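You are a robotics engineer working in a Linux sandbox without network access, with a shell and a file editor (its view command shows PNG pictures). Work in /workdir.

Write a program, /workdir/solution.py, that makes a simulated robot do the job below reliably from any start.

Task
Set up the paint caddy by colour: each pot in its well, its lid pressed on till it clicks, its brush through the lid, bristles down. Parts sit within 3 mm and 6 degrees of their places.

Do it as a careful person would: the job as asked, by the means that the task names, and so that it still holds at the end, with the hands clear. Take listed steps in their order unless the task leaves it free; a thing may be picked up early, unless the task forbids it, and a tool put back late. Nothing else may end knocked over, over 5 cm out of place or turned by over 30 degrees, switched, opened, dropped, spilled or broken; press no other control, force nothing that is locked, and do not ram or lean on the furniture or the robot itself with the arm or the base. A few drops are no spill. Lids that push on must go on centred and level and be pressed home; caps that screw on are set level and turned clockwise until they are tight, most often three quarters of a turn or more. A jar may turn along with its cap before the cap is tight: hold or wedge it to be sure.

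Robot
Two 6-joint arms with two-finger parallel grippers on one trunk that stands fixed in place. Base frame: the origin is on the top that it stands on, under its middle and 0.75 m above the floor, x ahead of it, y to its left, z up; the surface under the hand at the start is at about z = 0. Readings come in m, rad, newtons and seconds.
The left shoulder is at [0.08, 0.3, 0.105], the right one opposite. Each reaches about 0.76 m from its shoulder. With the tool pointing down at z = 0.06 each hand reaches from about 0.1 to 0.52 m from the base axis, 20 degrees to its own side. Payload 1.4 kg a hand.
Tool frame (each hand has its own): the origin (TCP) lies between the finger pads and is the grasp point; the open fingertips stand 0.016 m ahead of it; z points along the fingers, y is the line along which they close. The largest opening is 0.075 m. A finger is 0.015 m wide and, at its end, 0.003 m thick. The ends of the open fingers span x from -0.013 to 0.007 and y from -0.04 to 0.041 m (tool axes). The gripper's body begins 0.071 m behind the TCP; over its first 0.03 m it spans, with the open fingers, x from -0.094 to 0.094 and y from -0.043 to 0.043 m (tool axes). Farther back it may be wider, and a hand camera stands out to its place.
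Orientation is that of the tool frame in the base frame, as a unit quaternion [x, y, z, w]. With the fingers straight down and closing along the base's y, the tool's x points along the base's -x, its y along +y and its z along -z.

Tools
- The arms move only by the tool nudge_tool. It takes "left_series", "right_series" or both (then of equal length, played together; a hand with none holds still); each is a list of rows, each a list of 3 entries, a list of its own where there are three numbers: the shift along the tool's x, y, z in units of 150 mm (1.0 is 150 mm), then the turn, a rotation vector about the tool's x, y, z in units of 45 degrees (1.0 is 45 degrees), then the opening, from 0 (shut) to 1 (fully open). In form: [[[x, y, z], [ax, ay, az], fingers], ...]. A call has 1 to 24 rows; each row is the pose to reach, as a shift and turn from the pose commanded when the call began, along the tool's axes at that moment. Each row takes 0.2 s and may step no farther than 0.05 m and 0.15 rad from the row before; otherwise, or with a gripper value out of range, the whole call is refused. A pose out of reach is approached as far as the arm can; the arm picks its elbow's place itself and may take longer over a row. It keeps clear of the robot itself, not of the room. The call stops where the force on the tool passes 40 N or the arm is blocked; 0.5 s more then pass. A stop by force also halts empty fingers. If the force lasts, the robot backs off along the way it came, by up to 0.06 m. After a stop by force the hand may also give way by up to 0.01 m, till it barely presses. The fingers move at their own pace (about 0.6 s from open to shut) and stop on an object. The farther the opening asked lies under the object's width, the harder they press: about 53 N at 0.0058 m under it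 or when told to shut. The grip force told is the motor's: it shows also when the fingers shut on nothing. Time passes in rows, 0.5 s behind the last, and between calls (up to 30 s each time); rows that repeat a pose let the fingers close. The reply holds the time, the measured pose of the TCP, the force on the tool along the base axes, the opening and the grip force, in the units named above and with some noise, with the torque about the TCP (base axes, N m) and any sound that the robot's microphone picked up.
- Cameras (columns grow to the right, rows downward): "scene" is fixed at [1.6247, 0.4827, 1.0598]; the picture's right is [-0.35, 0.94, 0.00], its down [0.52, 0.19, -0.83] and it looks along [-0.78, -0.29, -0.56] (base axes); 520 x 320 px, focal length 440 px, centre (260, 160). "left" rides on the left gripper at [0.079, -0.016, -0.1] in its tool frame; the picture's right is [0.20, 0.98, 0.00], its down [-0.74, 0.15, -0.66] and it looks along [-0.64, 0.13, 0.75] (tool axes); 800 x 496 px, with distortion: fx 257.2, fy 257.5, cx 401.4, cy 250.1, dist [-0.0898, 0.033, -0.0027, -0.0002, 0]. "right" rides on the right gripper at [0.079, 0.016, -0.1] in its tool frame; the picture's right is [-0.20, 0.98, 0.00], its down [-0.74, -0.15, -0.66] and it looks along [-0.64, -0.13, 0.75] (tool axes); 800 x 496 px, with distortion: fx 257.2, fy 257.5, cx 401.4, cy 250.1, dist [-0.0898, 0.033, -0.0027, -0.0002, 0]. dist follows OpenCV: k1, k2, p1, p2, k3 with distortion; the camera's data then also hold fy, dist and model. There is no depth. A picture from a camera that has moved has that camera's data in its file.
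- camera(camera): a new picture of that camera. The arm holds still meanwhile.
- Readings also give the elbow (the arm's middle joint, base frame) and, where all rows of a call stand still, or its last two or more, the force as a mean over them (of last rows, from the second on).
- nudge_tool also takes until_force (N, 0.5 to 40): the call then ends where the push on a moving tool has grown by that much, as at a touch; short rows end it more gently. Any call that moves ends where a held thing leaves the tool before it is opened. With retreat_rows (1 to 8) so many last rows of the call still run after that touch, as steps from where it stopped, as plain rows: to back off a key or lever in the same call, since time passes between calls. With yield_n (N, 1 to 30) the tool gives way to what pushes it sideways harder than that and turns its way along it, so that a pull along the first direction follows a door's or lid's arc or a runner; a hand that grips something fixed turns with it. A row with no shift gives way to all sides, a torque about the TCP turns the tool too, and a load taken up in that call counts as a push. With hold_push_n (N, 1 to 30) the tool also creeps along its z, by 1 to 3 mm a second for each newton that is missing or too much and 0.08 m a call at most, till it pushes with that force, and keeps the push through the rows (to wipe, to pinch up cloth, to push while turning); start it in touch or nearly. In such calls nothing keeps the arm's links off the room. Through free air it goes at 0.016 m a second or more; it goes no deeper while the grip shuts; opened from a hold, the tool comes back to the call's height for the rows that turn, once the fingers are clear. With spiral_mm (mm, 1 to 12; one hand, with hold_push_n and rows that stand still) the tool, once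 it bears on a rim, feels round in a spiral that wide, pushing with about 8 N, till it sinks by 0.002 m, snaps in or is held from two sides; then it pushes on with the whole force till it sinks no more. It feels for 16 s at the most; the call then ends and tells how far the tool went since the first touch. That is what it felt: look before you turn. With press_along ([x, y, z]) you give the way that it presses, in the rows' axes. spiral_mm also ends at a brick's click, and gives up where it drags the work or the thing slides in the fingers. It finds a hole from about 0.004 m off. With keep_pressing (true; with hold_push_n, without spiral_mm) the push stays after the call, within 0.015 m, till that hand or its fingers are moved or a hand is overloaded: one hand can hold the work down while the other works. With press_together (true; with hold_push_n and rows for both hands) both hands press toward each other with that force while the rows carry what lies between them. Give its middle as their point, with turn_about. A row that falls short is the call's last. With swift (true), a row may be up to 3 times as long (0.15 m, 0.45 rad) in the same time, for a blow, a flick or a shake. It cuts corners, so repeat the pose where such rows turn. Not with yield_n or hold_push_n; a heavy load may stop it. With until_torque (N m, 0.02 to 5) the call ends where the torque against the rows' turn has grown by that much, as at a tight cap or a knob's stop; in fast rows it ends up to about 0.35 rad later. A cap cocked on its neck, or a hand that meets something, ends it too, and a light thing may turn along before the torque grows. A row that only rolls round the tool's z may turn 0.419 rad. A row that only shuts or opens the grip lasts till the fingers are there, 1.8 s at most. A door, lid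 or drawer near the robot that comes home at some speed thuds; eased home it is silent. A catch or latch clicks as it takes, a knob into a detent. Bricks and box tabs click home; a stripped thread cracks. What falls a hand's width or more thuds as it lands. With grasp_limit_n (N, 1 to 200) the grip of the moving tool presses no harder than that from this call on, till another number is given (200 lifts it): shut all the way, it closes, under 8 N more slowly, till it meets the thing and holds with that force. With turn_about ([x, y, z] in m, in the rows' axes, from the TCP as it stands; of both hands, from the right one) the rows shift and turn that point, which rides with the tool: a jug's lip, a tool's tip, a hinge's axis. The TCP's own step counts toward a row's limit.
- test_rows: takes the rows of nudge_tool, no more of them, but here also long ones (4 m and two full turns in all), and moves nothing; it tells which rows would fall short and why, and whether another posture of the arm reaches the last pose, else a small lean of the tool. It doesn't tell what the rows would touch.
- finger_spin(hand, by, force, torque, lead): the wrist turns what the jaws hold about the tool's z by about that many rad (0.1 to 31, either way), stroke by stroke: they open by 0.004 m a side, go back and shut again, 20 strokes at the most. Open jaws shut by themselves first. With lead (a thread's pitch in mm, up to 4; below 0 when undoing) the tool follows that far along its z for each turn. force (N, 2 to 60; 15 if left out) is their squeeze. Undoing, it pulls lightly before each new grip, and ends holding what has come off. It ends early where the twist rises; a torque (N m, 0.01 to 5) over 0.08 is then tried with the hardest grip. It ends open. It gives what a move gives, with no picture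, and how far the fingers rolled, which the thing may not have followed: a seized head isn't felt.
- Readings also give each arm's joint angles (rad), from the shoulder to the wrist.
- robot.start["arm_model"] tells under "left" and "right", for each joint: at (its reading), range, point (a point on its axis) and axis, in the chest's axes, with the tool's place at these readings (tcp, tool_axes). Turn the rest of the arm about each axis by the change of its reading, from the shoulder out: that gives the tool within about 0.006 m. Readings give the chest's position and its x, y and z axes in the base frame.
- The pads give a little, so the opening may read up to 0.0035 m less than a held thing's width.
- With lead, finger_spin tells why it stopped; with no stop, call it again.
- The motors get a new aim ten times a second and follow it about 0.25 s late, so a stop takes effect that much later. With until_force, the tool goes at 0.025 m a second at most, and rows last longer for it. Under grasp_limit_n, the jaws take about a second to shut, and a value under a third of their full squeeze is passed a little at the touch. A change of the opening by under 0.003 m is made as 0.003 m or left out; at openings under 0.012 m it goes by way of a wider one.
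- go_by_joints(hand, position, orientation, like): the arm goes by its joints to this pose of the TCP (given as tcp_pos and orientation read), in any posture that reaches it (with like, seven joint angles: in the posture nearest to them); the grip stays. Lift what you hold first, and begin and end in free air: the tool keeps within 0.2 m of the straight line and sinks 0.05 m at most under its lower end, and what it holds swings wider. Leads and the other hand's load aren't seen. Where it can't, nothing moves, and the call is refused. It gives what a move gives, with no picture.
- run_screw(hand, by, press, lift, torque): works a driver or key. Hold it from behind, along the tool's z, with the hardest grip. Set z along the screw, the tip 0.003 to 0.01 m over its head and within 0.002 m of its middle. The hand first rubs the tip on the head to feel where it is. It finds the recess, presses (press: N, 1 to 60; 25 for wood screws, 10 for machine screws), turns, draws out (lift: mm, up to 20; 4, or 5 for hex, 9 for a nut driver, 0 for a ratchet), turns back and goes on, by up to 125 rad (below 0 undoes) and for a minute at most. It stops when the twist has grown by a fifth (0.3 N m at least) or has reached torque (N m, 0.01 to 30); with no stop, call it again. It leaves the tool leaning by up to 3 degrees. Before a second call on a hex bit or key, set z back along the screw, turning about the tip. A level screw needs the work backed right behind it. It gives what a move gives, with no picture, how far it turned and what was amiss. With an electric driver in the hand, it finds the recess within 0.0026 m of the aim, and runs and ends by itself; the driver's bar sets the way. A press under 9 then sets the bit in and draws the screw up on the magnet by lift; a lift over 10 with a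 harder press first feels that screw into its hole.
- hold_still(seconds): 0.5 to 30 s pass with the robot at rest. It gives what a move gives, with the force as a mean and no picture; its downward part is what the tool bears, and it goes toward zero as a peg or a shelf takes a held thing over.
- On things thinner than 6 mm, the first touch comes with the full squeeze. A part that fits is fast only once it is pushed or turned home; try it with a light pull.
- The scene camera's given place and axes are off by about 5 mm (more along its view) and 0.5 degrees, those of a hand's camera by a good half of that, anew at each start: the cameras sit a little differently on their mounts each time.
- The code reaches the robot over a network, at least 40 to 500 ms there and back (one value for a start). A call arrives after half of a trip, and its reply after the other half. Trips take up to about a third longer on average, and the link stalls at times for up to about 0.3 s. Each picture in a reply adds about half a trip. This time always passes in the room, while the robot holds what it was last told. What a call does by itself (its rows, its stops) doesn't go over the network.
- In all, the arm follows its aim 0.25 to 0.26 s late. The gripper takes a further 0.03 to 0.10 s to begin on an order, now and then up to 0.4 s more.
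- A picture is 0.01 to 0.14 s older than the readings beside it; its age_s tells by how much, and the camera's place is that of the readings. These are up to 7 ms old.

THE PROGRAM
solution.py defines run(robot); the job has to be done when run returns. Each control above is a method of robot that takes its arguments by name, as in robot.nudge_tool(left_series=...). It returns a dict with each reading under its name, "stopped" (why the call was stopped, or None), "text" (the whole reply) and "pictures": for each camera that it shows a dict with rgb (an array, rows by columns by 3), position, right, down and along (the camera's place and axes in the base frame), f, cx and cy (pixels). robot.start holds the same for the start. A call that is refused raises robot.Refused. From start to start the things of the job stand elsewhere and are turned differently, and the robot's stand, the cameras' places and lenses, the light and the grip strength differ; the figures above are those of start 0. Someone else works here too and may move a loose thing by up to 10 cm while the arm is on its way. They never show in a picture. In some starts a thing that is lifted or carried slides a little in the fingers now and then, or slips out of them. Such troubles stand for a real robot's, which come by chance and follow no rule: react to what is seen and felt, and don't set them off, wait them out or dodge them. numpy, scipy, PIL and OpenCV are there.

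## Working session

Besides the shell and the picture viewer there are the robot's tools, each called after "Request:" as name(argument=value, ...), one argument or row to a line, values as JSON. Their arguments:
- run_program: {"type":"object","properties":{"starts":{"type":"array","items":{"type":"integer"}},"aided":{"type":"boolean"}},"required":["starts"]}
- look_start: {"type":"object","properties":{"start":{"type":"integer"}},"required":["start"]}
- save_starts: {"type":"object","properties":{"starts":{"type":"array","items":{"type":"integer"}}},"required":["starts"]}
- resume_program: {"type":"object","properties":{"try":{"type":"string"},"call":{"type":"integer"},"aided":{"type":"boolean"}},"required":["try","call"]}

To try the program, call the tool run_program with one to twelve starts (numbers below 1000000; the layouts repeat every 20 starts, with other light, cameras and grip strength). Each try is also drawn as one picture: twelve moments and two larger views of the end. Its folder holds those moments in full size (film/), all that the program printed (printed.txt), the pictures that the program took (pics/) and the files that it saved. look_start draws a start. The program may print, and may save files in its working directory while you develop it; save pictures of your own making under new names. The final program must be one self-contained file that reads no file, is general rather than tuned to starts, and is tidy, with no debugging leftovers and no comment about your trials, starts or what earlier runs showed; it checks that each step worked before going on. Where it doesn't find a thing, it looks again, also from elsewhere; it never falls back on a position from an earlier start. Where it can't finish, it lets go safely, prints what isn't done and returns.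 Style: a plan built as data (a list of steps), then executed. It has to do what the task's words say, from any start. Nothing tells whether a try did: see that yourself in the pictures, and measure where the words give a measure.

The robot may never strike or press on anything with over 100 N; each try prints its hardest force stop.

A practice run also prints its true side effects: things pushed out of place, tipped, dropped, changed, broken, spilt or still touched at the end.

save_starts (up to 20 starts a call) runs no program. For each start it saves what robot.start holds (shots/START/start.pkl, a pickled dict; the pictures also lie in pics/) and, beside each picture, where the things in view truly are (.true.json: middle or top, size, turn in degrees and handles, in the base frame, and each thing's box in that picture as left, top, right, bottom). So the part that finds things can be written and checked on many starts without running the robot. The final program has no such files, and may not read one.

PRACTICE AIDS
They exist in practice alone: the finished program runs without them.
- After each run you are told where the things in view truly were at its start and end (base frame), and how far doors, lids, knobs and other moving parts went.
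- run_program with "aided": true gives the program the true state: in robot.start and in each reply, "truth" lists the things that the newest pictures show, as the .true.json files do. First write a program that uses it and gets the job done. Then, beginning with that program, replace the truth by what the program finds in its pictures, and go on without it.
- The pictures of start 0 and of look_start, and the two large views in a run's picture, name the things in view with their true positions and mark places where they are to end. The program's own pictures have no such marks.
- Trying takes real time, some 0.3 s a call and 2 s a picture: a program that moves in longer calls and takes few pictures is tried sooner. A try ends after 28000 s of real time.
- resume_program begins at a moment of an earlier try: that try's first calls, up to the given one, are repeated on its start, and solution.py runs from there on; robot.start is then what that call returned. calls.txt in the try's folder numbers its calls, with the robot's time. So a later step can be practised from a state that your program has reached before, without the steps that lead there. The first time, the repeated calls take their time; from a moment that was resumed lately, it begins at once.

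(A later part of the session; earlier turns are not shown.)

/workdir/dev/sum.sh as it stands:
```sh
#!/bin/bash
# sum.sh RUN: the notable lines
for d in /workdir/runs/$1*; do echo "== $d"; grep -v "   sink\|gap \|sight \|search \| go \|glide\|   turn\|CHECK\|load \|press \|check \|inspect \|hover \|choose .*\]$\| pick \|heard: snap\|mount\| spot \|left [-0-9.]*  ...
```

Request:
run_program(
  starts=[1,6,11,18],
  aided=true,
)

```text
start 1: the program ran to its end; ended at 808 s after 693 calls; force stops 0; side effects: none; picture: runs/010_start1/film.png
truly, at the start (base frame, m): non-spill pot middle [0.373, 0.215, 0.037], turned 0.0 degrees; stubby brush middle [0.25, -0.15, 0.084], turned 0.0 degrees; non-spill pot middle [0.285, 0.13, 0.037], turned 0.0 degrees; stubby brush middle [0.25, 0.0, 0.084], turned 0.0 degrees; non-spill pot middle [0.46, 0.225, 0.037], turned -23.0 degrees; stubby brush middle [0.25, -0.1, 0.084], turned 0.0 degrees; non-spill pot middle [0.351, 0.125, 0.037], turned 94.0 degrees; non-spill pot middle [0.494, 0.12, 0.037], turned -132.0 degrees; stubby brush middle [0.25, 0.05, 0.084], turned 0.0 degrees; non-spill pot middle [0.294, 0.237, 0.037], turned 161.0 degrees; stubby brush middle [0.25, -0.05, 0.084], turned 0.0 degrees; funnel lid middle [0.36, -0.259, 0.017], turned 2.0 degrees; funnel lid middle [0.512, -0.436, 0.016], turned -91.0 degrees; funnel lid middle [0.253, -0.439, 0.017], turned -28.0 degrees; funnel lid middle [0.461, -0.28, 0.017], turned 0.0 degrees; funnel lid middle [0.285, -0.28, 0.017], turned 0.0 degrees
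truly, at the end (base frame, m): non-spill pot middle [0.435, 0.014, 0.045], turned -22.0 degrees; stubby brush middle [0.436, 0.014, 0.096], turned 28.0 degrees; non-spill pot middle [0.435, -0.074, 0.045], turned -4.0 degrees; stubby brush middle [0.436, -0.073, 0.096], turned -51.0 degrees; non-spill pot middle [0.434, -0.163, 0.045], turned -44.0 degrees; stubby brush middle [0.435, -0.164, 0.096], turned -53.0 degrees; non-spill pot middle [0.346, 0.015, 0.045], turned 71.0 degrees; stubby brush middle [0.347, 0.015, 0.096], turned 26.0 degrees; non-spill pot middle [0.347, -0.074, 0.045], turned -175.0 degrees; stubby brush middle [0.348, -0.073, 0.096], turned -23.0 degrees; non-spill pot middle [0.347, -0.162, 0.045], turned 104.0 degrees; stubby brush middle [0.348, -0.162, 0.096], turned -30.0 degrees; funnel lid middle [0.435, 0.014, 0.069], turned -12.0 degrees; funnel lid middle [0.435, -0.074, 0.069], turned -58.0 degrees; funnel lid middle [0.434, -0.163, 0.069], turned 27.0 degrees; funnel lid middle [0.346, 0.015, 0.069], turned 68.0 degrees
785s]    turn [ 0.5  1.  72.7] [ 0.9 -4.5 -0.9] [2.2 2.  2.3]
[672 p79 786s]    sink 66.5 [ 0.1  0.7 66.3] [ 0.9 -4.5 -0.9] [1.5 1.4 2.3]
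[673 p79 787s]    sink 63.0 [-0.2 -0.7 62.8] [ 2.3 -1.2 -2.6] [-1.  -0.6 -1. ]
[674 p79 787s]    sink 61.1 [-0.9  0.2 63. ] [ 2.  -2.  -0.1] [0.6 0.9 0.8]
[675 p79 788s]    sink 61.2 [-0.1  0.2 61.7] [ 2.7 -3.8 -0.4] [1.2 1.9 1. ]
[676 p79 789s]    sink 53.7 [-0.3 -1.  51.5] [-3.  -3.4 -4.2] [2.1 2.7 2.2]
[677 p79 790s]    sink 43.5 [-0.1  0.1 43.3] [-3.  -3.4 -4.2] [1.7 1.2 0.9]
[678 p79 791s]    sink 35.3 [-0.4 -0.4 35.3] [-3.6 -3.7 -2.4] [2.1 1.8 0.7]
[679 p79 791s]    sink 27.3 [ 0.1  1.1 28.8] [-0.5 -4.5 -3.9] [1.9 1.5 1.3]
[680 p79 792s]    sink 20.8 [ 0.4 -0.2 20.1] [-2.3 -5.2 -4.4] [2.1 1.2 1.3]
[681 p79 793s]    sink 12.1 [-0.1  0.4 11.8] [-2.3 -5.2 -4.4] [2.4 1.8 2.2]
[682 p79 794s]    sink 3.8 [0.1 0.4 3.9] [-0.5 -4.5 -3.9] [ 0.1 -0.3 -0.9]
[683 p79 794s]    sink 0.0 [0.5 0.8 3.4] [ 2.9 -7.8 -3.2] [ 0.6  0.6 -0.2]
[684 p79 795s]    sink 0.0 [0.5 1.5 3.2] [  6.3 -11.2  -2.5] [2.2 0.9 4.6]
[685 p79 796s]    sink 0.0 [1.5 0.5 2.8] [  7.6 -12.7  -4.5] [-0.3 -1.6  1. ]
[686 p79 797s]    sink 0.0 [0.2 1.8 3. ] [  9.8 -14.6  -1.7] [0.3 0.8 5.2]
[687 p79 798s]    sink 0.0 [1.3 1.1 2.8] [ 14.2 -18.9  -3.8] [1.7 0.1 6.1]
[687 p79 798s] left 2.8 green brush 
[687 p79 798s] gap 9.6
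[690 p80 800s] sight right <50 s0.98 c0.13> off [ 1.6  1.5 -3.4  0.1  0.3 -0.1]
[690 p80 800s] check green brush [-0.7  0.8 -0.1] ax[ 0.3 -0. ] <63 s1.00 c0.82>
[690 p80 800s] placed green brush True home True TRUE mid [347.  15.  96.] tilt 1 mine-true [-2.1 -8.1 -0.1]
CHECKPOINT 690
[690 p80 800s] go right 2 [[340.0, 3.0, 217.0], [291.0, -140.0, 209.0]]
[692 p81 803s] sight right <183 s1.00 c0.48> off [ 1.5  2.5 -5.5  1.  -2.   0.2]
[692 p81 803s] inspect red lid <23 s1.00 c0.33>
[692 p81 803s] inspect red brush <9 s1.00 c0.12>
[692 p81 803s] inspect orange lid <39 s1.00 c0.56>
[692 p81 803s] inspect orange brush <56 s0.97 c0.75>
[692 p81 803s] inspect yellow lid <15 s0.45 c0.47>
[692 p81 803s] inspect yellow brush <62 s1.00 c0.82>
[692 p81 803s] inspect green lid <42 s1.00 c0.60>
[692 p81 803s] inspect green brush <69 s1.00 c0.90>
[692 p81 803s] inspect blue lid <37 s0.95 c0.56>
[692 p81 803s] inspect blue brush <65 s1.00 c0.84>
[692 p81 803s] inspect purple lid <36 s0.95 c0.54>
[692 p81 803s] inspect purple brush <64 s0.98 c0.84>
[692 p81 803s] go right 2 [[294.0, -133.0, 211.0], [304.0, -416.0, 210.0]]
The caddy is set up.
real 1744 cpu 75

start 6: the program ran to its end; ended at 896 s after 597 calls; force stops 0; side effects: none; picture: runs/010_start6/film.png
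truly, at the start (base frame, m): non-spill pot middle [0.361, 0.212, 0.037], turned 101.0 degrees; stubby brush middle [0.25, -0.15, 0.084], turned 0.0 degrees; non-spill pot middle [0.313, 0.106, 0.037], turned -81.0 degrees; stubby brush middle [0.25, 0.0, 0.084], turned 0.0 degrees; non-spill pot middle [0.517, 0.226, 0.034], turned -153.0 degrees; stubby brush middle [0.25, -0.1, 0.084], turned 0.0 degrees; non-spill pot middle [0.389, 0.131, 0.037], turned 63.0 degrees; non-spill pot middle [0.494, 0.135, 0.037], turned 115.0 degrees; stubby brush middle [0.25, 0.05, 0.084], turned 0.0 degrees; non-spill pot middle [0.23, 0.244, 0.037], turned -156.0 degrees; stubby brush middle [0.25, -0.05, 0.084], turned 0.0 degrees; funnel lid middle [0.373, -0.28, 0.017], turned 0.0 degrees; funnel lid middle [0.503, -0.433, 0.017], turned 56.0 degrees; funnel lid middle [0.253, -0.351, 0.017], turned 117.0 degrees; funnel lid middle [0.461, -0.28, 0.017], turned 0.0 degrees; funnel lid middle [0.269, -0.262, 0.017], turned 88.0 degrees
truly, at the end (base frame, m): non-spill pot middle [0.435, 0.014, 0.045], turned 77.0 degrees; stubby brush middle [0.436, 0.014, 0.096], turned 32.0 degrees; non-spill pot middle [0.434, -0.074, 0.045], turned -88.0 degrees; stubby brush middle [0.435, -0.073, 0.096], turned -52.0 degrees; non-spill pot middle [0.435, -0.163, 0.045], turned 159.0 degrees; stubby brush middle [0.436, -0.163, 0.096], turned -60.0 degrees; non-spill pot middle [0.345, 0.014, 0.045], turned 39.0 degrees; stubby brush middle [0.344, 0.014, 0.096], turned 25.0 degrees; non-spill pot middle [0.346, -0.074, 0.045], turned 70.0 degrees; stubby brush middle [0.347, -0.074, 0.096], turned -23.0 degrees; non-spill pot middle [0.346, -0.164, 0.045], turned 129.0 degrees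; stubby brush middle [0.348, -0.164, 0.096], turned -29.0 degrees; funnel lid middle [0.435, 0.014, 0.069], turned 38.0 degrees; funnel lid middle [0.434, -0.074, 0.069], turned 102.0 degrees; funnel lid middle [0.435, -0.163, 0.069], turned 155.0 degrees; funnel lid middle [0.345, 0.014, 0.069], turned 67.0 degrees
], [307.0, -113.0, 249.0], [352.0, 6.0, 249.0]]
[578 p70 870s] gap 9.2
[579 p71 870s] load green brush <67 s0.91 c0.64> swell 0.11 slip [-2.3 -2.3  1.7  1.2 -0.5  2.6]
[579 p71 870s] sight right <62 s1.00 c0.16> off [ 0.3 -0.1 -0.  -0.1  0.6 -0.3]
[579 p71 870s] hover green brush [-2.8 -8.8 94.6] ax[0.6 0.6] TRUE mid [342.   6. 193.] tilt 1 mine-true [12.4 -3.2 -2.6]
[580 p71 872s]    glide [-0.4 -3.7 79.3] [-13.   14.   -9.7] [3.5 2.7 1.9]
[581 p71 873s]    turn [ 0.8  0.  73.1] [-1.9 -2.4 -2.1] [2.7 2.2 1.3]
[582 p71 874s]    sink 66.8 [ 0.2  0.4 66.3] [-0.5 -2.5  1. ] [1.5 1.6 2.1]
[583 p71 875s]    sink 58.3 [ 0.1  0.1 58.9] [ 1.  -6.   0.5] [2.8 3.4 2.4]
[584 p71 876s]    sink 50.9 [-1.2 -0.7 50.3] [-1.4 -0.2  0.5] [-0.5 -0.2 -0.8]
[585 p71 877s]    sink 42.3 [ 0.5 -0.6 42.3] [-2.7 -0.7 -1.8] [2.7 3.  1.9]
[586 p71 878s]    sink 34.3 [ 0.4  1.  35.1] [ 2.  -3.5  1.3] [2.8 3.2 2.3]
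[587 p71 879s]    sink 27.1 [ 0.5 -0.9 25.8] [-1.5 -0.3  0.5] [0.8 1.3 0.3]
[588 p71 880s]    sink 17.8 [-0.1 -0.2 18.7] [-2.2 -3.2  0.4] [1.5 1.8 1.1]
[589 p71 881s]    sink 10.7 [ 0.6 -0.2 11.8] [ 0.2 -4.2  0.7] [1.9 2.5 1.2]
[590 p71 882s]    sink 3.8 [-0.7 -0.3  2.2] [-2.9 -1.4  0.7] [1.7 2.3 0.3]
[591 p71 883s]    sink 0.0 [-0.   0.2  0.6] [-0.5 -2.5  1. ] [1.9 1.7 1.5]
[591 p71 883s] left 0.6 green brush 
[591 p71 883s] gap 9.2
[594 p72 886s] sight right <61 s1.00 c0.16> off [-0.9  1.5 -4.2  0.3 -0.7 -0. ]
[594 p72 886s] check green brush [ 0.   1.3 -0.1] ax[-0.7 -0.7] <63 s1.00 c0.82>
[594 p72 886s] placed green brush True home True TRUE mid [344.  14.  96.] tilt 0 mine-true [12.  -4.1 -0.1]
CHECKPOINT 594
[594 p72 886s] go right 2 [[351.0, 5.0, 222.0], [300.0, -126.0, 216.0]]
[596 p73 891s] sight right <185 s1.00 c0.48> off [-0.4  1.9 -6.4  1.4 -1.1  0.7]
[596 p73 891s] inspect red lid <41 s1.00 c0.59>
[596 p73 891s] inspect red brush <65 s0.94 c0.91>
[596 p73 891s] inspect orange lid <26 s1.00 c0.37>
[596 p73 891s] inspect orange brush <46 s1.00 c0.60>
[596 p73 891s] inspect yellow lid <11 s0.39 c0.40>
[596 p73 891s] inspect yellow brush <72 s0.97 c0.97>
[596 p73 891s] inspect green lid <35 s0.95 c0.53>
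[596 p73 891s] inspect green brush <67 s1.00 c0.87>
[596 p73 891s] inspect blue lid <36 s0.95 c0.54>
[596 p73 891s] inspect blue brush <65 s1.00 c0.84>
[596 p73 891s] inspect purple lid <35 s0.95 c0.53>
[596 p73 891s] inspect purple brush <45 s0.92 c0.64>
[596 p73 891s] go right 2 [[302.0, -122.0, 217.0], [304.0, -414.0, 211.0]]
The caddy is set up.
real 1821 cpu 70

start 11: the program ran to its end; ended at 901 s after 692 calls; force stops 0; side effects: none; picture: runs/010_start11/film.png
truly, at the start (base frame, m): non-spill pot middle [0.417, 0.194, 0.037], turned -177.0 degrees; stubby brush middle [0.25, -0.15, 0.084], turned 0.0 degrees; non-spill pot middle [0.285, 0.13, 0.037], turned 0.0 degrees; stubby brush middle [0.25, 0.0, 0.084], turned 0.0 degrees; non-spill pot middle [0.516, 0.281, 0.035], turned -178.0 degrees; stubby brush middle [0.25, -0.1, 0.084], turned 0.0 degrees; non-spill pot middle [0.373, 0.13, 0.037], turned 0.0 degrees; stubby brush middle [0.25, -0.2, 0.084], turned 0.0 degrees; non-spill pot middle [0.461, 0.13, 0.037], turned 0.0 degrees; stubby brush middle [0.25, 0.05, 0.084], turned 0.0 degrees; non-spill pot middle [0.241, 0.218, 0.037], turned -176.0 degrees; stubby brush middle [0.25, -0.05, 0.084], turned 0.0 degrees; funnel lid middle [0.373, -0.28, 0.017], turned 0.0 degrees; funnel lid middle [0.473, -0.384, 0.017], turned 68.0 degrees; funnel lid middle [0.196, -0.343, 0.017], turned -35.0 degrees; funnel lid middle [0.461, -0.28, 0.017], turned 0.0 degrees
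truly, at the end (base frame, m): non-spill pot middle [0.436, 0.013, 0.045], turned -144.0 degrees; stubby brush middle [0.437, 0.014, 0.096], turned 32.0 degrees; non-spill pot middle [0.435, -0.073, 0.045], turned -8.0 degrees; stubby brush middle [0.436, -0.073, 0.096], turned -52.0 degrees; non-spill pot middle [0.433, -0.162, 0.045], turned 136.0 degrees; stubby brush middle [0.433, -0.162, 0.096], turned -60.0 degrees; non-spill pot middle [0.346, 0.015, 0.045], turned -24.0 degrees; stubby brush middle [0.347, 0.015, 0.096], turned 25.0 degrees; non-spill pot middle [0.347, -0.074, 0.045], turned -38.0 degrees; stubby brush middle [0.348, -0.073, 0.096], turned -24.0 degrees; non-spill pot middle [0.346, -0.163, 0.045], turned 118.0 degrees; stubby brush middle [0.347, -0.163, 0.096], turned -30.0 degrees; funnel lid middle [0.436, 0.013, 0.069], turned 2.0 degrees; funnel lid middle [0.435, -0.073, 0.069], turned 106.0 degrees; funnel lid middle [0.433, -0.162, 0.069], turned 37.0 degrees; funnel lid middle [0.346, 0.015, 0.069], turned 60.0 degrees
8s]    sink 65.6 [-0.2 -0.9 65.5] [-2.  -1.6 -2.5] [2.2 1.  2.4]
[671 p82 878s]    sink 62.6 [ 0.5  0.5 64.2] [ 3.  -6.9  2.8] [1.8 1.7 1.3]
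[672 p82 879s]    sink 61.9 [ 1.   0.9 61.8] [ 3.  -6.9  2.8] [2.  1.  1.4]
[673 p82 880s]    sink 60.5 [ 0.1  0.7 59.8] [ 4.2 -6.4  5.1] [2.5 1.5 2.7]
[674 p82 881s]    sink 51.8 [-2.  -1.  50.5] [-2.4 -0.3  4.3] [2.7 2.4 1.9]
[675 p82 882s]    sink 42.5 [-1.  -0.7 43.3] [-2.4 -0.3  4.3] [0.9 0.4 0.8]
[676 p82 882s]    sink 35.3 [-0.9 -0.1 33.2] [-1.7 -2.1  4. ] [1.5 2.2 1.6]
[677 p82 883s]    sink 25.2 [ 0.1  1.2 26.2] [ 2.3 -5.1  3. ] [2.9 3.2 1.3]
[678 p82 884s]    sink 18.2 [ 0.7  0.3 18.8] [ 2.3 -5.1  3. ] [2.8 3.2 1.2]
[679 p82 885s]    sink 10.8 [-0.6 -0.6  9.4] [ 1.6 -3.3  3.3] [0.5 0.1 0. ]
[680 p82 886s]    sink 1.4 [-1.  -1.   2.3] [ 1.8 -5.3  4.8] [0.2 1.1 1. ]
[681 p82 887s]    sink 0.0 [0.4 0.1 2.2] [ 5.2 -8.6  5.5] [1.1 1.1 1.7]
[682 p82 888s]    sink 0.0 [0.7 0.6 2.3] [  8.6 -11.9   6.3] [1.  1.1 6.2]
[683 p82 888s]    sink 0.0 [1.4 1.6 2. ] [ 13.5 -14.    6.8] [1.6 2.2 5.5]
[684 p82 889s]    sink 0.0 [1.1 1.3 1.8] [ 13.3 -16.8   5. ] [ 0.3 -1.7  0.9]
[685 p82 890s]    sink 0.0 [1.  1.5 2. ] [ 14.5 -16.3   7.3] [1.2 0.5 4.8]
[686 p82 891s]    sink 0.0 [1.  1.4 1.7] [ 19.1 -17.1   8.8] [-1.7 -0.3  1.7]
[686 p82 891s] left 1.7 green brush 
[686 p82 891s] gap 9.2
[689 p83 894s] sight right <60 s1.00 c0.16> off [ 2.5  4.1 -4.1  0.2 -0.2 -0.1]
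[689 p83 894s] check green brush [-1.3  0.6 -0. ] ax[ 1.3 -0.1] <63 s1.00 c0.82>
[689 p83 894s] placed green brush True home True TRUE mid [347.  15.  96.] tilt 1 mine-true [-6.6 -1.9 -0. ]
CHECKPOINT 689
[689 p83 894s] go right 2 [[332.0, 7.0, 217.0], [289.0, -133.0, 208.0]]
[691 p84 896s] sight right <194 s1.00 c0.51> off [ 3.2  5.6 -5.6  0.9 -1.5 -0.1]
[691 p84 896s] inspect red lid <23 s1.00 c0.33>
[691 p84 896s] inspect red brush <13 s1.00 c0.17>
[691 p84 896s] inspect orange lid <40 s1.00 c0.57>
[691 p84 896s] inspect orange brush <60 s0.91 c0.87>
[691 p84 896s] inspect yellow lid <32 s1.00 c0.46>
[691 p84 896s] inspect yellow brush <62 s1.00 c0.81>
[691 p84 896s] inspect green lid <39 s0.93 c0.60>
[691 p84 896s] inspect green brush <70 s1.00 c0.91>
[691 p84 896s] inspect blue lid <38 s0.97 c0.56>
[691 p84 896s] inspect blue brush <62 s1.00 c0.81>
[691 p84 896s] inspect purple lid <35 s1.00 c0.50>
[691 p84 896s] inspect purple brush <66 s0.99 c0.87>
[691 p84 896s] go right 2 [[291.0, -129.0, 209.0], [304.0, -415.0, 210.0]]
The caddy is set up.
real 1911 cpu 84

start 18: the program ran to its end; ended at 2691 s after 2048 calls; force stops 0; side effects: none; picture: runs/010_start18/film.png
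truly, at the start (base frame, m): non-spill pot middle [0.242, -0.188, 0.037], turned -62.0 degrees; stubby brush middle [0.4, 0.2, 0.084], turned -180.0 degrees; non-spill pot middle [0.371, -0.06, 0.037], turned 30.0 degrees; stubby brush middle [0.4, 0.05, 0.084], turned 180.0 degrees; non-spill pot middle [0.125, -0.157, 0.033], turned -134.0 degrees; stubby brush middle [0.4, 0.15, 0.084], turned 180.0 degrees; non-spill pot middle [0.277, -0.08, 0.037], turned -180.0 degrees; stubby brush middle [0.4, 0.25, 0.084], turned 180.0 degrees; non-spill pot middle [0.189, -0.08, 0.037], turned -180.0 degrees; stubby brush middle [0.4, 0.0, 0.084], turned -180.0 degrees; non-spill pot middle [0.316, -0.174, 0.037], turned 179.0 degrees; stubby brush middle [0.4, 0.1, 0.084], turned -180.0 degrees; funnel lid middle [0.277, 0.33, 0.017], turned -180.0 degrees; funnel lid middle [0.189, 0.415, 0.017], turned -180.0 degrees; funnel lid middle [0.347, 0.353, 0.017], turned 89.0 degrees; funnel lid middle [0.189, 0.33, 0.017], turned -180.0 degrees
truly, at the end (base frame, m): non-spill pot middle [0.218, 0.035, 0.045], turned -25.0 degrees; stubby brush middle [0.218, 0.034, 0.096], turned 159.0 degrees; non-spill pot middle [0.218, 0.115, 0.053], turned 54.0 degrees; stubby brush middle [0.214, 0.082, 0.089], turned 154.0 degrees; non-spill pot middle [0.177, 0.165, 0.065], turned 87.0 degrees; stubby brush middle [0.4, 0.15, 0.084], turned -180.0 degrees; non-spill pot middle [0.306, 0.034, 0.045], turned -173.0 degrees; stubby brush middle [0.307, 0.033, 0.096], turned 173.0 degrees; non-spill pot middle [0.306, 0.124, 0.045], turned -151.0 degrees; stubby brush middle [0.307, 0.118, 0.095], turned -135.0 degrees; non-spill pot middle [0.307, 0.203, 0.055], turned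 -169.0 degrees; stubby brush middle [0.314, 0.159, 0.079], turned -124.0 degrees; funnel lid middle [0.218, 0.035, 0.069], turned 104.0 degrees; funnel lid middle [0.218, 0.101, 0.073], turned 62.0 degrees; funnel lid middle [0.131, 0.078, 0.014], turned -65.0 degrees; funnel lid middle [0.306, 0.034, 0.069], turned 53.0 degrees
 -0.1 35.6] [ 9.7 -3.4 -8.3] [-0.3 -0.4  1.5]
[2031 p289 2662s]    turn [-0.7 -0.3 29.9] [3.1 7.7 1.9] [-0.2  0.5  0.8]
[2032 p289 2663s]    sink 22.0 [-0.1 -0.7 25.4] [-1.8  6.1  2.7] [-2.1  2.7  4.4]
[2033 p289 2664s]    sink 19.5 [ 1.8 -0.9 24.2] [-25.    5.9  18. ] [-1.3  1.4  6.1]
[2034 p289 2665s]    sink 18.8 [ 2.1 -1.1 23.2] [-57.   17.7  52.2] [-0.7  2.6  5.7]
[2035 p289 2666s]    sink 18.3 [ 2.4 -1.4 22.7] [-89.4  26.4  93. ] [-1.6  0.9  8.3]
[2036 p289 2667s]    sink 18.0 [ 3.1 -1.3 22.6] [-134.8   41.2  148. ] [-0.6  1.8 10.1]
[2037 p289 2668s]    sink 18.0 [ 4.  -0.4 22.7] [-187.9   66.9  213.6] [1.2 3.1 9.3]
[2038 p289 2668s]    sink 18.0 [ 4.  -0.5 23. ] [-243.7   88.9  291.5] [ 0.4  6.8 11.8]
[2039 p289 2670s] REPLY nudge_tool None ["left hand out of reach, approached as far as the arm can: row 2 (row 2: the arm would meet the robot's body; short by 0.004 m and 0.07 rad)"]
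yellow lid: the left arm was stopped: out of reach
CHECKPOINT 2039
[2039 p289 2670s] TROUBLE None
[2039 p289 2670s] gap 55.7
[2039 p289 2670s] gap 55.7
[2039 p289 2670s] gap 55.7
[2039 p289 2670s] gap 55.7
[2039 p289 2670s] gap 55.7
[2039 p289 2670s] gap 55.7
[2040 p289 2671s]    sink 66.6 [ 1.   0.3 74.1] [-32.3   7.3  18.9] [ 4.2  0.2 16.3]
[2042 p289 2673s] REPLY nudge_tool None ["left hand out of reach, approached as far as the arm can: row 1 (row 1: the arm would meet the robot's body; short by 0.011 m and 0.017 rad)"]
[2043 p289 2673s] REPLY nudge_tool None ["left hand out of reach, approached as far as the arm can: row 1 (row 1: the arm would meet the robot's body; short by 0.013 m and 0.0 rad)"]
[2043 p289 2673s] go left 2 [[195.0, 227.0, 76.0], [148.0, 94.0, 206.0]]
[2047 p290 2684s] sight left <124 s0.84 c0.39> off [-7.4  6.  -1.9  1.5 -1.9  1.6]
[2047 p290 2684s] inspect red lid <24 s0.92 c0.37>
[2047 p290 2684s] inspect red brush <57 s1.00 c0.74>
[2047 p290 2684s] inspect orange lid <1 s0.07 c0.20>
[2047 p290 2684s] inspect orange brush <3 s0.43 c0.09>
[2047 p290 2684s] inspect yellow pot <2 s0.22 c0.18>
[2047 p290 2684s] inspect green lid <47 s0.90 c0.74>
[2047 p290 2684s] inspect green brush <64 s0.94 c0.89>
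[2047 p290 2684s] inspect blue lid <26 s0.72 c0.51>
[2047 p290 2684s] inspect blue brush <0 s0.00 c0.00>
[2047 p290 2684s] inspect purple lid <1 s0.05 c0.27>
[2047 p290 2684s] inspect purple brush <18 s0.24 c0.96>
[2047 p290 2684s] go left 2 [[149.0, 92.0, 203.0], [306.0, 413.0, 210.0]]
Not done: yellow lid, yellow brush, purple brush.
real 6510 cpu 355
```

View /workdir/runs/010_start18/film.png

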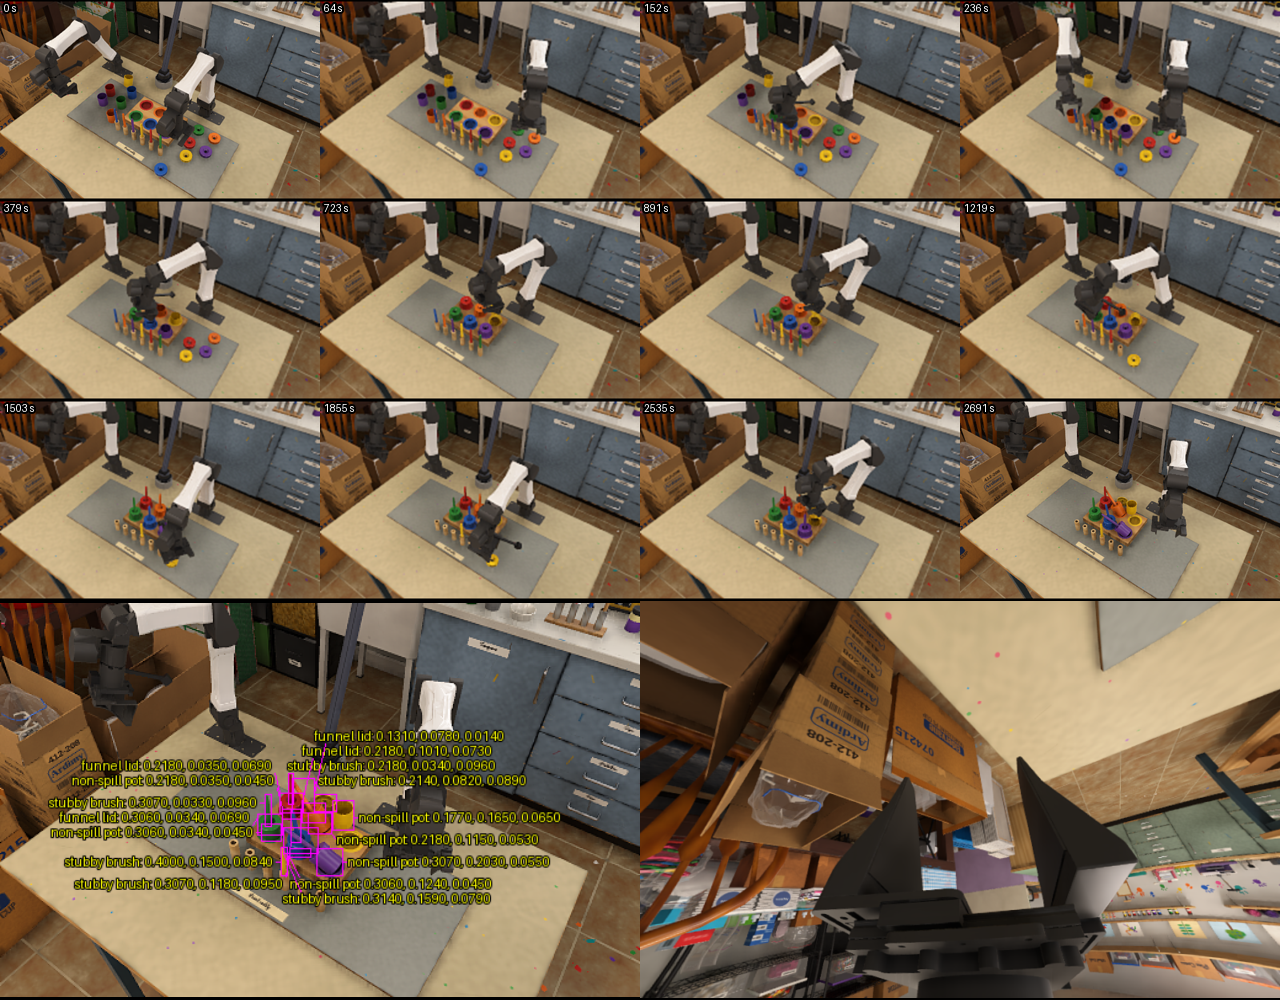

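```bash
cd /workdir; bash dev/sum.sh 010_start18 170 | head -90
```

```text
== /workdir/runs/010_start18
[35 p13 78s] caddy [247.2 127.7  37. ] ax[0. 0.] ['red', 'orange', 'yellow', 'green', 'blue', 'purple'] [array([  3.9,   3. ,  10.6,  50.1,  29.6, -12.7,  10.3,  -8.9,   
[35 p13 78s] find red pot
[197 p33 310s] GONE green lid <2 s0.04 c0.73>
[197 p33 310s] MOVED green lid [174.2 334.4  17.3] -> [180.5 301.3   9.8] ax[ 0. -0.]
green lid: things have moved
[197 p33 310s] TROUBLE None
[360 p50 537s] REPLY nudge_tool None ["left hand out of reach, approached as far as the arm can: row 4 (row 4: the arm would meet the robot's body; short by 0.004 m and 0
yellow lid: the left arm was stopped: out of reach
[360 p50 537s] TROUBLE None
[373 p52 554s] placed yellow lid True home False TRUE mid [403. 312.  17.] tilt 0 mine-true [-13.8   2.8  -1.4]
[393 p54 582s] left 21.8 yellow lid BLOCKED
[401 p55 590s] left 22.2 yellow lid BLOCKED
[413 p58 603s] left 23.3 yellow lid BLOCKED
[422 p59 614s] left 21.1 yellow lid BLOCKED
[433 p60 627s] left 17.0 yellow lid BLOCKED
[448 p63 647s] left 20.2 yellow lid BLOCKED
[462 p66 662s] left 21.3 yellow lid BLOCKED
[470 p67 675s] left 21.0 yellow lid BLOCKED
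[471 p67 676s] TROUBLE None
[486 p69 698s] placed yellow lid True home False TRUE mid [402. 312.  17.] tilt 0 mine-true [-14.3   2.8  -1.2]
[507 p72 729s] left 19.8 yellow lid BLOCKED
[516 p73 738s] left 20.0 yellow lid BLOCKED
[525 p74 747s] left 20.9 yellow lid BLOCKED
[534 p75 757s] left 20.1 yellow lid BLOCKED
[544 p76 770s] left 19.1 yellow lid BLOCKED
[558 p77 789s] left 12.2 yellow lid BLOCKED
[571 p79 804s] left 19.2 yellow lid BLOCKED
[587 p81 826s] left 17.7 yellow lid BLOCKED
[588 p81 828s] TROUBLE None
[603 p83 857s] placed yellow lid True home False TRUE mid [403. 312.  17.] tilt 0 mine-true [-14.5   2.9  -1.1]
[622 p85 888s] left 19.3 yellow lid BLOCKED
[631 p86 897s] left 20.3 yellow lid BLOCKED
[640 p87 906s] left 19.3 yellow lid BLOCKED
[648 p88 915s] left 20.1 yellow lid BLOCKED
[657 p89 927s] left 18.5 yellow lid BLOCKED
[673 p90 948s] left 13.6 yellow lid BLOCKED
[684 p92 960s] left 20.7 yellow lid BLOCKED
[695 p93 977s] left 19.8 yellow lid BLOCKED
[696 p93 978s] TROUBLE None
[711 p95 1004s] placed yellow lid True home False TRUE mid [403. 310.  17.] tilt 0 mine-true [-13.6   3.2  -0.7]
[730 p97 1035s] left 20.3 yellow lid BLOCKED
[739 p98 1044s] left 20.3 yellow lid BLOCKED
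[747 p99 1052s] left 19.7 yellow lid BLOCKED
[757 p100 1063s] left 19.8 yellow lid BLOCKED
[767 p101 1076s] left 17.6 yellow lid BLOCKED
[781 p103 1094s] left 18.8 yellow lid BLOCKED
[790 p104 1104s] left 20.5 yellow lid BLOCKED
[799 p105 1117s] left 20.1 yellow lid BLOCKED
[800 p105 1118s] TROUBLE None
[816 p108 1146s] MOVED yellow lid [389.9 315.1  17.9] -> [382.4 323.    8.2] ax[ 0. -0.]
[816 p108 1146s] placed yellow lid True home False TRUE mid [397. 320.  17.] tilt 0 mine-true [-14.6   3.   -0.7]
[995 p126 1363s] left 20.4 yellow lid BLOCKED
[1007 p128 1375s] left 19.3 yellow lid BLOCKED
[1022 p131 1390s] left 11.9 yellow lid BLOCKED
[1039 p134 1408s] left 9.1 yellow lid BLOCKED
[1058 p137 1428s] left 9.8 yellow lid BLOCKED
[1074 p140 1445s] left 11.3 yellow lid BLOCKED
[1086 p141 1457s] left 12.3 yellow lid BLOCKED
[1101 p142 1474s] left 9.6 yellow lid BLOCKED
[1102 p142 1476s] TROUBLE None
[1117 p145 1498s] placed yellow lid True home False TRUE mid [404. 312.  17.] tilt 0 mine-true [-14.4   3.4  -1.2]
[1136 p147 1531s] left 21.8 yellow lid BLOCKED
[1151 p150 1548s] left 11.0 yellow lid BLOCKED
[1166 p153 1563s] left 11.2 yellow lid BLOCKED
[1181 p156 1578s] left 12.0 yellow lid BLOCKED
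[1199 p159 1596s] left 9.6 yellow lid BLOCKED
[1214 p162 1612s] left 10.7 yellow lid BLOCKED
[1229 p165 1628s] left 11.5 yellow lid BLOCKED
[1243 p168 1645s] left 14.1 yellow lid BLOCKED
[1244 p168 1647s] TROUBLE None
[1258 p170 1664s] placed yellow lid True home False TRUE mid [403. 313.  17.] tilt 0 mine-true [-14.3   3.9  -0.3]
[1268 p171 1682s] REPLY nudge_tool stopped in row 6 (left hand): the held thing left the tool; the commanded pose is now the measured one ['stopped in row 6 (left hand): 
yellow lid: the left arm was stopped: stopped in row 6 (left hand): the held thing left the tool; the commanded pose is now the measured one
[1268 p171 1682s] TROUBLE None
[1270 p171 1685s] find yellow lid
[1273 p172 1691s] MOVED yellow lid [386.7 315.4  86.6] -> [382.7 311.2   9. ] ax[ 0. -0.]
[1293 p174 1724s] left 19.6 yellow lid BLOCKED
[1302 p175 1733s] left 20.3 yellow lid BLOCKED
[1315 p178 1747s] left 20.4 yellow lid BLOCKED
[1325 p179 1757s] left 19.5 yellow lid BLOCKED
[1334 p180 1769s] left 16.8 yellow lid BLOCKED
[1350 p182 1786s] left 15.1 yellow lid BLOCKED
[1365 p185 1802s] left 18.9 yellow lid BLOCKED
[1380 p187 1819s] REPLY nudge_tool None ["left hand out of reach, approached as far as the arm can: row 1 (row 1: the arm would meet the robot's body; short by 0.005 m an
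yellow lid: the left arm was stopped: out of reach
[1380 p187 1819s] TROUBLE None
yellow lid: things have moved
[1405 p189 1855s] TROUBLE None
[1432 p194 1909s] left 20.8 yellow lid BLOCKED
```

```bash
cd /workdir; f=runs/010_start18/printed.txt; n=$(grep -n "choose yellow lid" $f | head -1 | cut -d: -f1); sed -n "$n,$((n+100))p" $f | grep -v "gap \|CHECK" | cut -c1-170; grep "choose" $f | head -14 | cut -c1-170
```

```text
[338 p48 508s] choose yellow lid [333.4 356.5   8.7] ax[ 0. -0.] left cost 7.7 tilt 15.0 yaw 15.0  [202.8 215.3  60.7]
[338 p48 508s] go left 3 [[200.0, 128.0, 119.0], [318.0, 258.0, 121.0], [331.0, 356.0, 72.0]]
[340 p49 514s] sight left <13 s1.00 c0.03> off [-0.1  2.1  0.   0.2  0.8 -2.6]
[340 p49 514s] pick yellow lid [332.4 357.4   7.7] ax[0. 0.] change [-0.1  0.1  0.  -1.   0.9 -1. ] hand off [-5.3 -1.1 -5.3  1.  -2.6 46.2]
[341 p49 516s]    glide [ 1.6 -2.5 42. ] [-3.4 -4.3 -5.5] [-0.4 -0.4  0.8]
[342 p49 517s]    sink 29.3 [-0.3  0.1 28.5] [-3.8  1.8  4.5] [0.8 0.2 1.2]
[343 p49 518s]    sink 21.9 [ 0.   0.4 22.9] [-3.9  1.8  4.5] [0.7 0.  1.5]
[344 p49 518s]    sink 18.8 [-0.7 -0.3 17.2] [-5.8  1.5  4.3] [1.5 0.7 1. ]
[345 p49 519s]    sink 5.2 [0.3 0.2 6.2] [-5.6 -0.4  4.4] [-0.1 -1.3  0.3]
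[346 p49 520s]    sink 0.0 [0.4 0.  0.1] [-5.4 -0.3  2.4] [0.  0.6 1.6]
[348 p49 524s] go left 2 [[329.0, 356.0, 97.0], [201.0, 216.0, 139.0]]
[350 p50 527s] load yellow lid <39 s0.89 c0.63> swell -0.01 slip [-4.7 -6.6  1.2  0.1  0.6  0.2]
[350 p50 527s] sight left <170 s0.99 c0.45> off [-0.2  3.  -3.3 -0.8 -0.1  0.8]
[350 p50 527s] hover yellow lid [ 6.7 -2.8 57. ] ax[-1.1  0.3] TRUE mid [222. 210. 126.] tilt 1 mine-true [-13.    2.5   0.6]
[351 p50 528s]    glide [-0.3  0.8 37.7] [7.4 4.8 5.6] [0.2 0.1 0.7]
[352 p50 529s]    turn [ 0.5  0.4 31.5] [3.2 4.1 3.4] [ 1.1 -1.4  0.8]
[353 p50 530s]    sink 22.8 [ 0.4  0.1 23.4] [ 0.6  0.5 -0.9] [ 1.4 -0.8  1.7]
[354 p50 531s]    sink 18.4 [-0.5 -0.2 18.4] [ 1.5  1.8 -5.4] [ 1.  -1.5  0.9]
[355 p50 532s]    sink 14.4 [-0.7  0.4 13.9] [ 3.8  3.6 -2.8] [0.7 0.  0.3]
[356 p50 533s]    sink 9.9 [ 0.4 -0.8  9.9] [ 2.6 -2.7 -5. ] [2.3 0.4 1.3]
[357 p50 534s]    sink 5.9 [-0.7  0.1  4.9] [ 2.8 -0.7 -3.2] [ 0.9 -0.9  0.9]
[358 p50 535s]    sink 0.9 [ 0.1 -0.1  2. ] [ 1.8 -4.4 -3. ] [-0.1  0.  -0.3]
[359 p50 536s]    sink 0.0 [ 0.6 -0.4  1. ] [-0.2 -3.8 -3.2] [-0.5 -0.5  2.7]
[359 p50 536s] left 1.0 yellow lid 
[360 p50 537s] REPLY nudge_tool None ["left hand out of reach, approached as far as the arm can: row 4 (row 4: the arm would meet the robot's body; short by 0.004 m and 0
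yellow lid: the left arm was stopped: out of reach
[360 p50 537s] TROUBLE None
[360 p50 537s] go left 3 [[200.0, 216.0, 83.0], [348.0, 310.0, 154.0], [389.0, 313.0, 140.0]]
[363 p51 544s] load yellow lid <42 s0.79 c0.76> swell 0.01 slip [-1.9  5.1  0.5 -0.1 -0.2 -0.2]
[363 p51 544s] sight left <0 s0.00 c0.00> off [0. 0. 0. 0. 0. 0.]
[363 p51 544s] hover yellow lid [ -7.1  -1.3 110.1] ax[ 0.8 -0.3] TRUE mid [396. 311. 129.] tilt 1 mine-true [-13.    2.6  -1.7]
[364 p51 546s]    glide [-0.7  0.1 37.3] [ 6.4 -2.9 -7. ] [0.4 0.4 0.5]
[365 p51 548s]    sink 24.1 [ 0.1 -0.1 24.4] [ 6.4 -2.9 -7. ] [0.6 0.4 1.5]
[366 p51 548s]    sink 17.0 [-0.7  0.4 17.3] [ 6.3 -2.9 -7. ] [-0.5 -0.4  0.8]
[367 p51 549s]    sink 13.1 [-0.7 -0.1  9.9] [ 5.6 -5.4 -9. ] [1.1 0.  0.9]
[368 p51 550s]    sink 5.9 [1.2 0.3 7.7] [  7.3 -13.7  -6.9] [ 0.7 -0.6  1.3]
[369 p51 551s]    sink 3.7 [0.4 0.1 4.5] [  6.4 -12.   -6.8] [ 0.3 -0.4  0.9]
[370 p51 552s]    sink 0.5 [ 0.  -0.5 -0.5] [ 6.5 -2.9 -7. ] [-0.3 -0.9  1.2]
[370 p51 552s] left -0.5 yellow lid 
[373 p52 554s] sight left <0 s0.00 c0.00> off [0. 0. 0. 0. 0. 0.]
[373 p52 554s] placed yellow lid True home False TRUE mid [403. 312.  17.] tilt 0 mine-true [-13.8   2.8  -1.4]
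[374 p52 556s] choose yellow lid [389.2 314.8   7.4] ax[ 0. -0.] left cost 8.4 tilt 10.0 yaw 45.0  [202.8 215.3  60.7]
[374 p52 556s] go left 2 [[387.0, 313.0, 112.0], [388.0, 314.0, 71.0]]
[376 p53 559s] sight left <0 s0.00 c0.00> off [0. 0. 0. 0. 0. 0.]
[376 p53 559s] pick yellow lid [388.9 315.3   6.8] ax[ 0. -0.] change [-0.1 -0.   0.  -0.3  0.6 -0.6] hand off [ 9.1 -7.4  4.5 -0.2 -0.6 46.8]
[377 p53 560s]    glide [ 0.  -0.2 42.6] [ 9.8 -6.9  3.7] [-0.4 -1.   0.8]
[378 p53 561s]    turn [ 0.1  0.3 36.2] [ 0.9 -1.5  1.1] [-1.1 -0.7  1. ]
[379 p53 562s]    sink 26.1 [-0.6 -0.6 24.2] [-0.8  8.7 -3. ] [-1.8 -1.1  0.5]
[380 p53 563s]    sink 19.5 [ 0.6  0.6 20.1] [ 3.  -0.6 -2.5] [ 1.  -0.8  1.4]
[381 p53 564s]    sink 8.1 [-1.7 -1.4  6.8] [ 1.8  3.2 -5. ] [-2.3 -0.1  0.1]
[382 p53 565s]    sink 0.0 [-0.4  0.4  2.2] [ 1.2 -1.  -7. ] [-0.1  1.   0.6]
[383 p53 566s]    sink 0.0 [-0.6  0.1  0.7] [ 1.5  3.3 -5. ] [ 0.  -0.3  0.9]
[385 p53 570s] go left 3 [[387.0, 313.0, 94.0], [321.0, 342.0, 154.0], [201.0, 216.0, 140.0]]
[387 p54 576s] load yellow lid <32 s0.80 c0.57> swell -0.01 slip [  0.2 -29.1  -0.   -1.1   0.4  -0.8]
[387 p54 576s] sight left <136 s0.97 c0.36> off [-1.8  1.3 -4.5 -0.7 -1.   0.7]
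[387 p54 576s] hover yellow lid [ 1.7  2.7 58.3] ax[-1.2 -0.4] TRUE mid [217. 215. 128.] tilt 2 mine-true [-12.8   2.3  -0.4]
[388 p54 578s]    glide [-0.4  0.9 39. ] [ 0.7 -7.7  6.5] [-0.1  1.   1.1]
[389 p54 579s]    turn [-0.7  0.  31.8] [4.5 5.7 2.2] [-1.   0.5 -0.7]
[390 p54 580s]    sink 23.0 [-0.1  1.1 23.9] [6.3 5.4 2.3] [-0.4  0.2  0.8]
[391 p54 580s]    sink 18.7 [ 1.2 -0.6 22.6] [ 2.2 -4.1 -1.9] [ 0.5 -0.3  6.3]
[392 p54 581s]    sink 18.0 [ 1.1 -0.4 22.2] [ -3.9 -10.6   0.1] [0.5 0.2 9.2]
[393 p54 582s]    sink 17.7 [ 0.7 -1.3 21.8] [ -8.6 -13.7  -4.3] [-1.4  0.  13.7]
[393 p54 582s] left 21.8 yellow lid BLOCKED
[394 p54 584s] go left 2 [[201.0, 215.0, 136.0], [200.0, 216.0, 139.0]]
[396 p55 585s] load yellow lid <32 s0.82 c0.56> swell 0.02 slip [ 0.6 10.4 -0.1  0.4  0.1 -0.7]
[396 p55 585s] sight left <136 s0.99 c0.36> off [0.6 4.9 0.5 0.3 0.5 0.2]
[396 p55 585s] hover yellow lid [-0.2 -0.7 55.5] ax[ 0.3 -0.1] TRUE mid [216. 212. 125.] tilt 2 mine-true [-13.    3.   -0.3]
[397 p55 587s]    glide [-1.2  0.1 36.9] [ 5.2  8.4 -2.2] [-0.1 -1.1  0.9]
[398 p55 588s]    turn [-1.4  0.2 31.1] [ 1.6  3.  -2.6] [ 1.1 -1.3  1.3]
[399 p55 589s]    sink 22.7 [-0.1 -0.4 23.1] [-2.6 -3.9  1.9] [-0.3 -0.1  2.5]
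[400 p55 590s]    sink 18.3 [-0.1  0.  22.7] [ -6.7 -11.1   1.5] [-0.2 -1.2  5.5]
[401 p55 590s]    sink 18.0 [-0.2  0.3 22.2] [-10.3 -16.3   3.6] [-0.8 -0.7 11.6]
[401 p55 590s] left 22.2 yellow lid BLOCKED
[402 p55 592s] go left 2 [[200.0, 217.0, 135.0], [202.0, 215.0, 139.0]]
[404 p56 594s] load yellow lid <22 s0.58 c0.54> swell -0.01 slip [  0.4 -26.1  -0.   -0.5  -0.1   0.7]
[404 p56 594s] load yellow lid <15 s0.56 c0.42> swell 0.02 slip [  -1.7 -530.     0.4    0.3    0.8   22.5]
[404 p56 594s] sight left <165 s0.98 c0.44> off [3.6 2.2 2.7 0.7 0.9 0.3]
[404 p56 594s] go left 2 [[202.0, 213.0, 137.0], [202.0, 215.0, 139.0]]
[406 p57 596s] load yellow lid <20 s0.54 c0.53> swell -0.01 slip [  0.5 -19.1  -0.1  -0.5  -0.1   0.7]
[406 p57 596s] load yellow lid <11 s0.35 c0.44> swell -0.07 slip [  4.4 327.1  -1.6  11.9  -1.5  23.8]
[406 p57 596s] sight left <168 s1.00 c0.44> off [2.2 2.2 2.4 0.7 0.7 0.1]
[406 p57 596s] go left 2 [[202.0, 213.0, 137.0], [202.0, 215.0, 139.0]]
[408 p58 598s] load yellow lid <20 s0.54 c0.53> swell -0.01 slip [  0.6 -10.8  -0.1  -0.4  -0.1   0.4]
[37 p14 92s] choose green pot [265.4 -78.5   8.3] ax[-0. -0.] left cost 6.9 tilt 20.0 yaw -53.0  [291.7  39.9  17. ]
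[62 p17 124s] choose blue pot [177.7 -77.2   9.7] ax[ 0. -0.] left cost 6.7 tilt 15.0 yaw -68.0  [291.2 127.9  17. ]
[87 p20 155s] choose purple pot [ 306.2 -170.6    9.2] ax[0. 0.] left cost 11.5 tilt 35.0 yaw -22.0  [290.8 215.9  17. ]
[113 p23 190s] choose red pot [ 230.7 -187.6    9.9] ax[0. 0.] right cost 8.1 tilt 15.0 yaw 30.0  [203.7  39.4  17. ]
[139 p26 224s] choose orange pot [359.1 -57.6   7.9] ax[-0.  0.] right cost 8.0 tilt 30.0 yaw 45.0  [203.2 127.4  17. ]
[165 p29 258s] choose yellow pot [ 119.4 -151.5   11. ] ax[-14.4  -1.2] right cost 10.4 tilt 35.0 yaw 120.0  [202.8 215.4  17. ]
[193 p32 294s] choose green lid [174.2 334.4   9.1] ax[ 0. -0.] left cost 10.1 tilt 10.0 yaw 60.0  [292.3  40.7  60.7]
[198 p33 312s] choose green lid [180.5 301.3   9.8] ax[ 0. -0.] left cost 10.7 tilt 5.0 yaw 53.0  [292.3  40.7  60.7]
[226 p36 349s] choose blue lid [448.  301.1   7.8] ax[0. 0.] left cost 8.1 tilt 15.0 yaw 0.0  [292.1 128.3  60.7]
[254 p39 394s] choose purple lid [263.  416.7   9.3] ax[ 0. -0.] left cost 7.6 tilt 15.0 yaw 30.0  [290.2 216.3  60.7]
[281 p42 430s] choose red lid [262.6 334.5   8.2] ax[ 0. -0.] left cost 7.8 tilt 15.0 yaw 15.0  [204.1  38.4  60.7]
[309 p45 466s] choose orange lid [174.2 417.6  10.6] ax[ 0. -0.] left cost 7.5 tilt 15.0 yaw 68.0  [202.9 126.5  60.7]
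[338 p48 508s] choose yellow lid [333.4 356.5   8.7] ax[ 0. -0.] left cost 7.7 tilt 15.0 yaw 15.0  [202.8 215.3  60.7]
[374 p52 556s] choose yellow lid [389.2 314.8   7.4] ax[ 0. -0.] left cost 8.4 tilt 10.0 yaw 45.0  [202.8 215.3  60.7]
```

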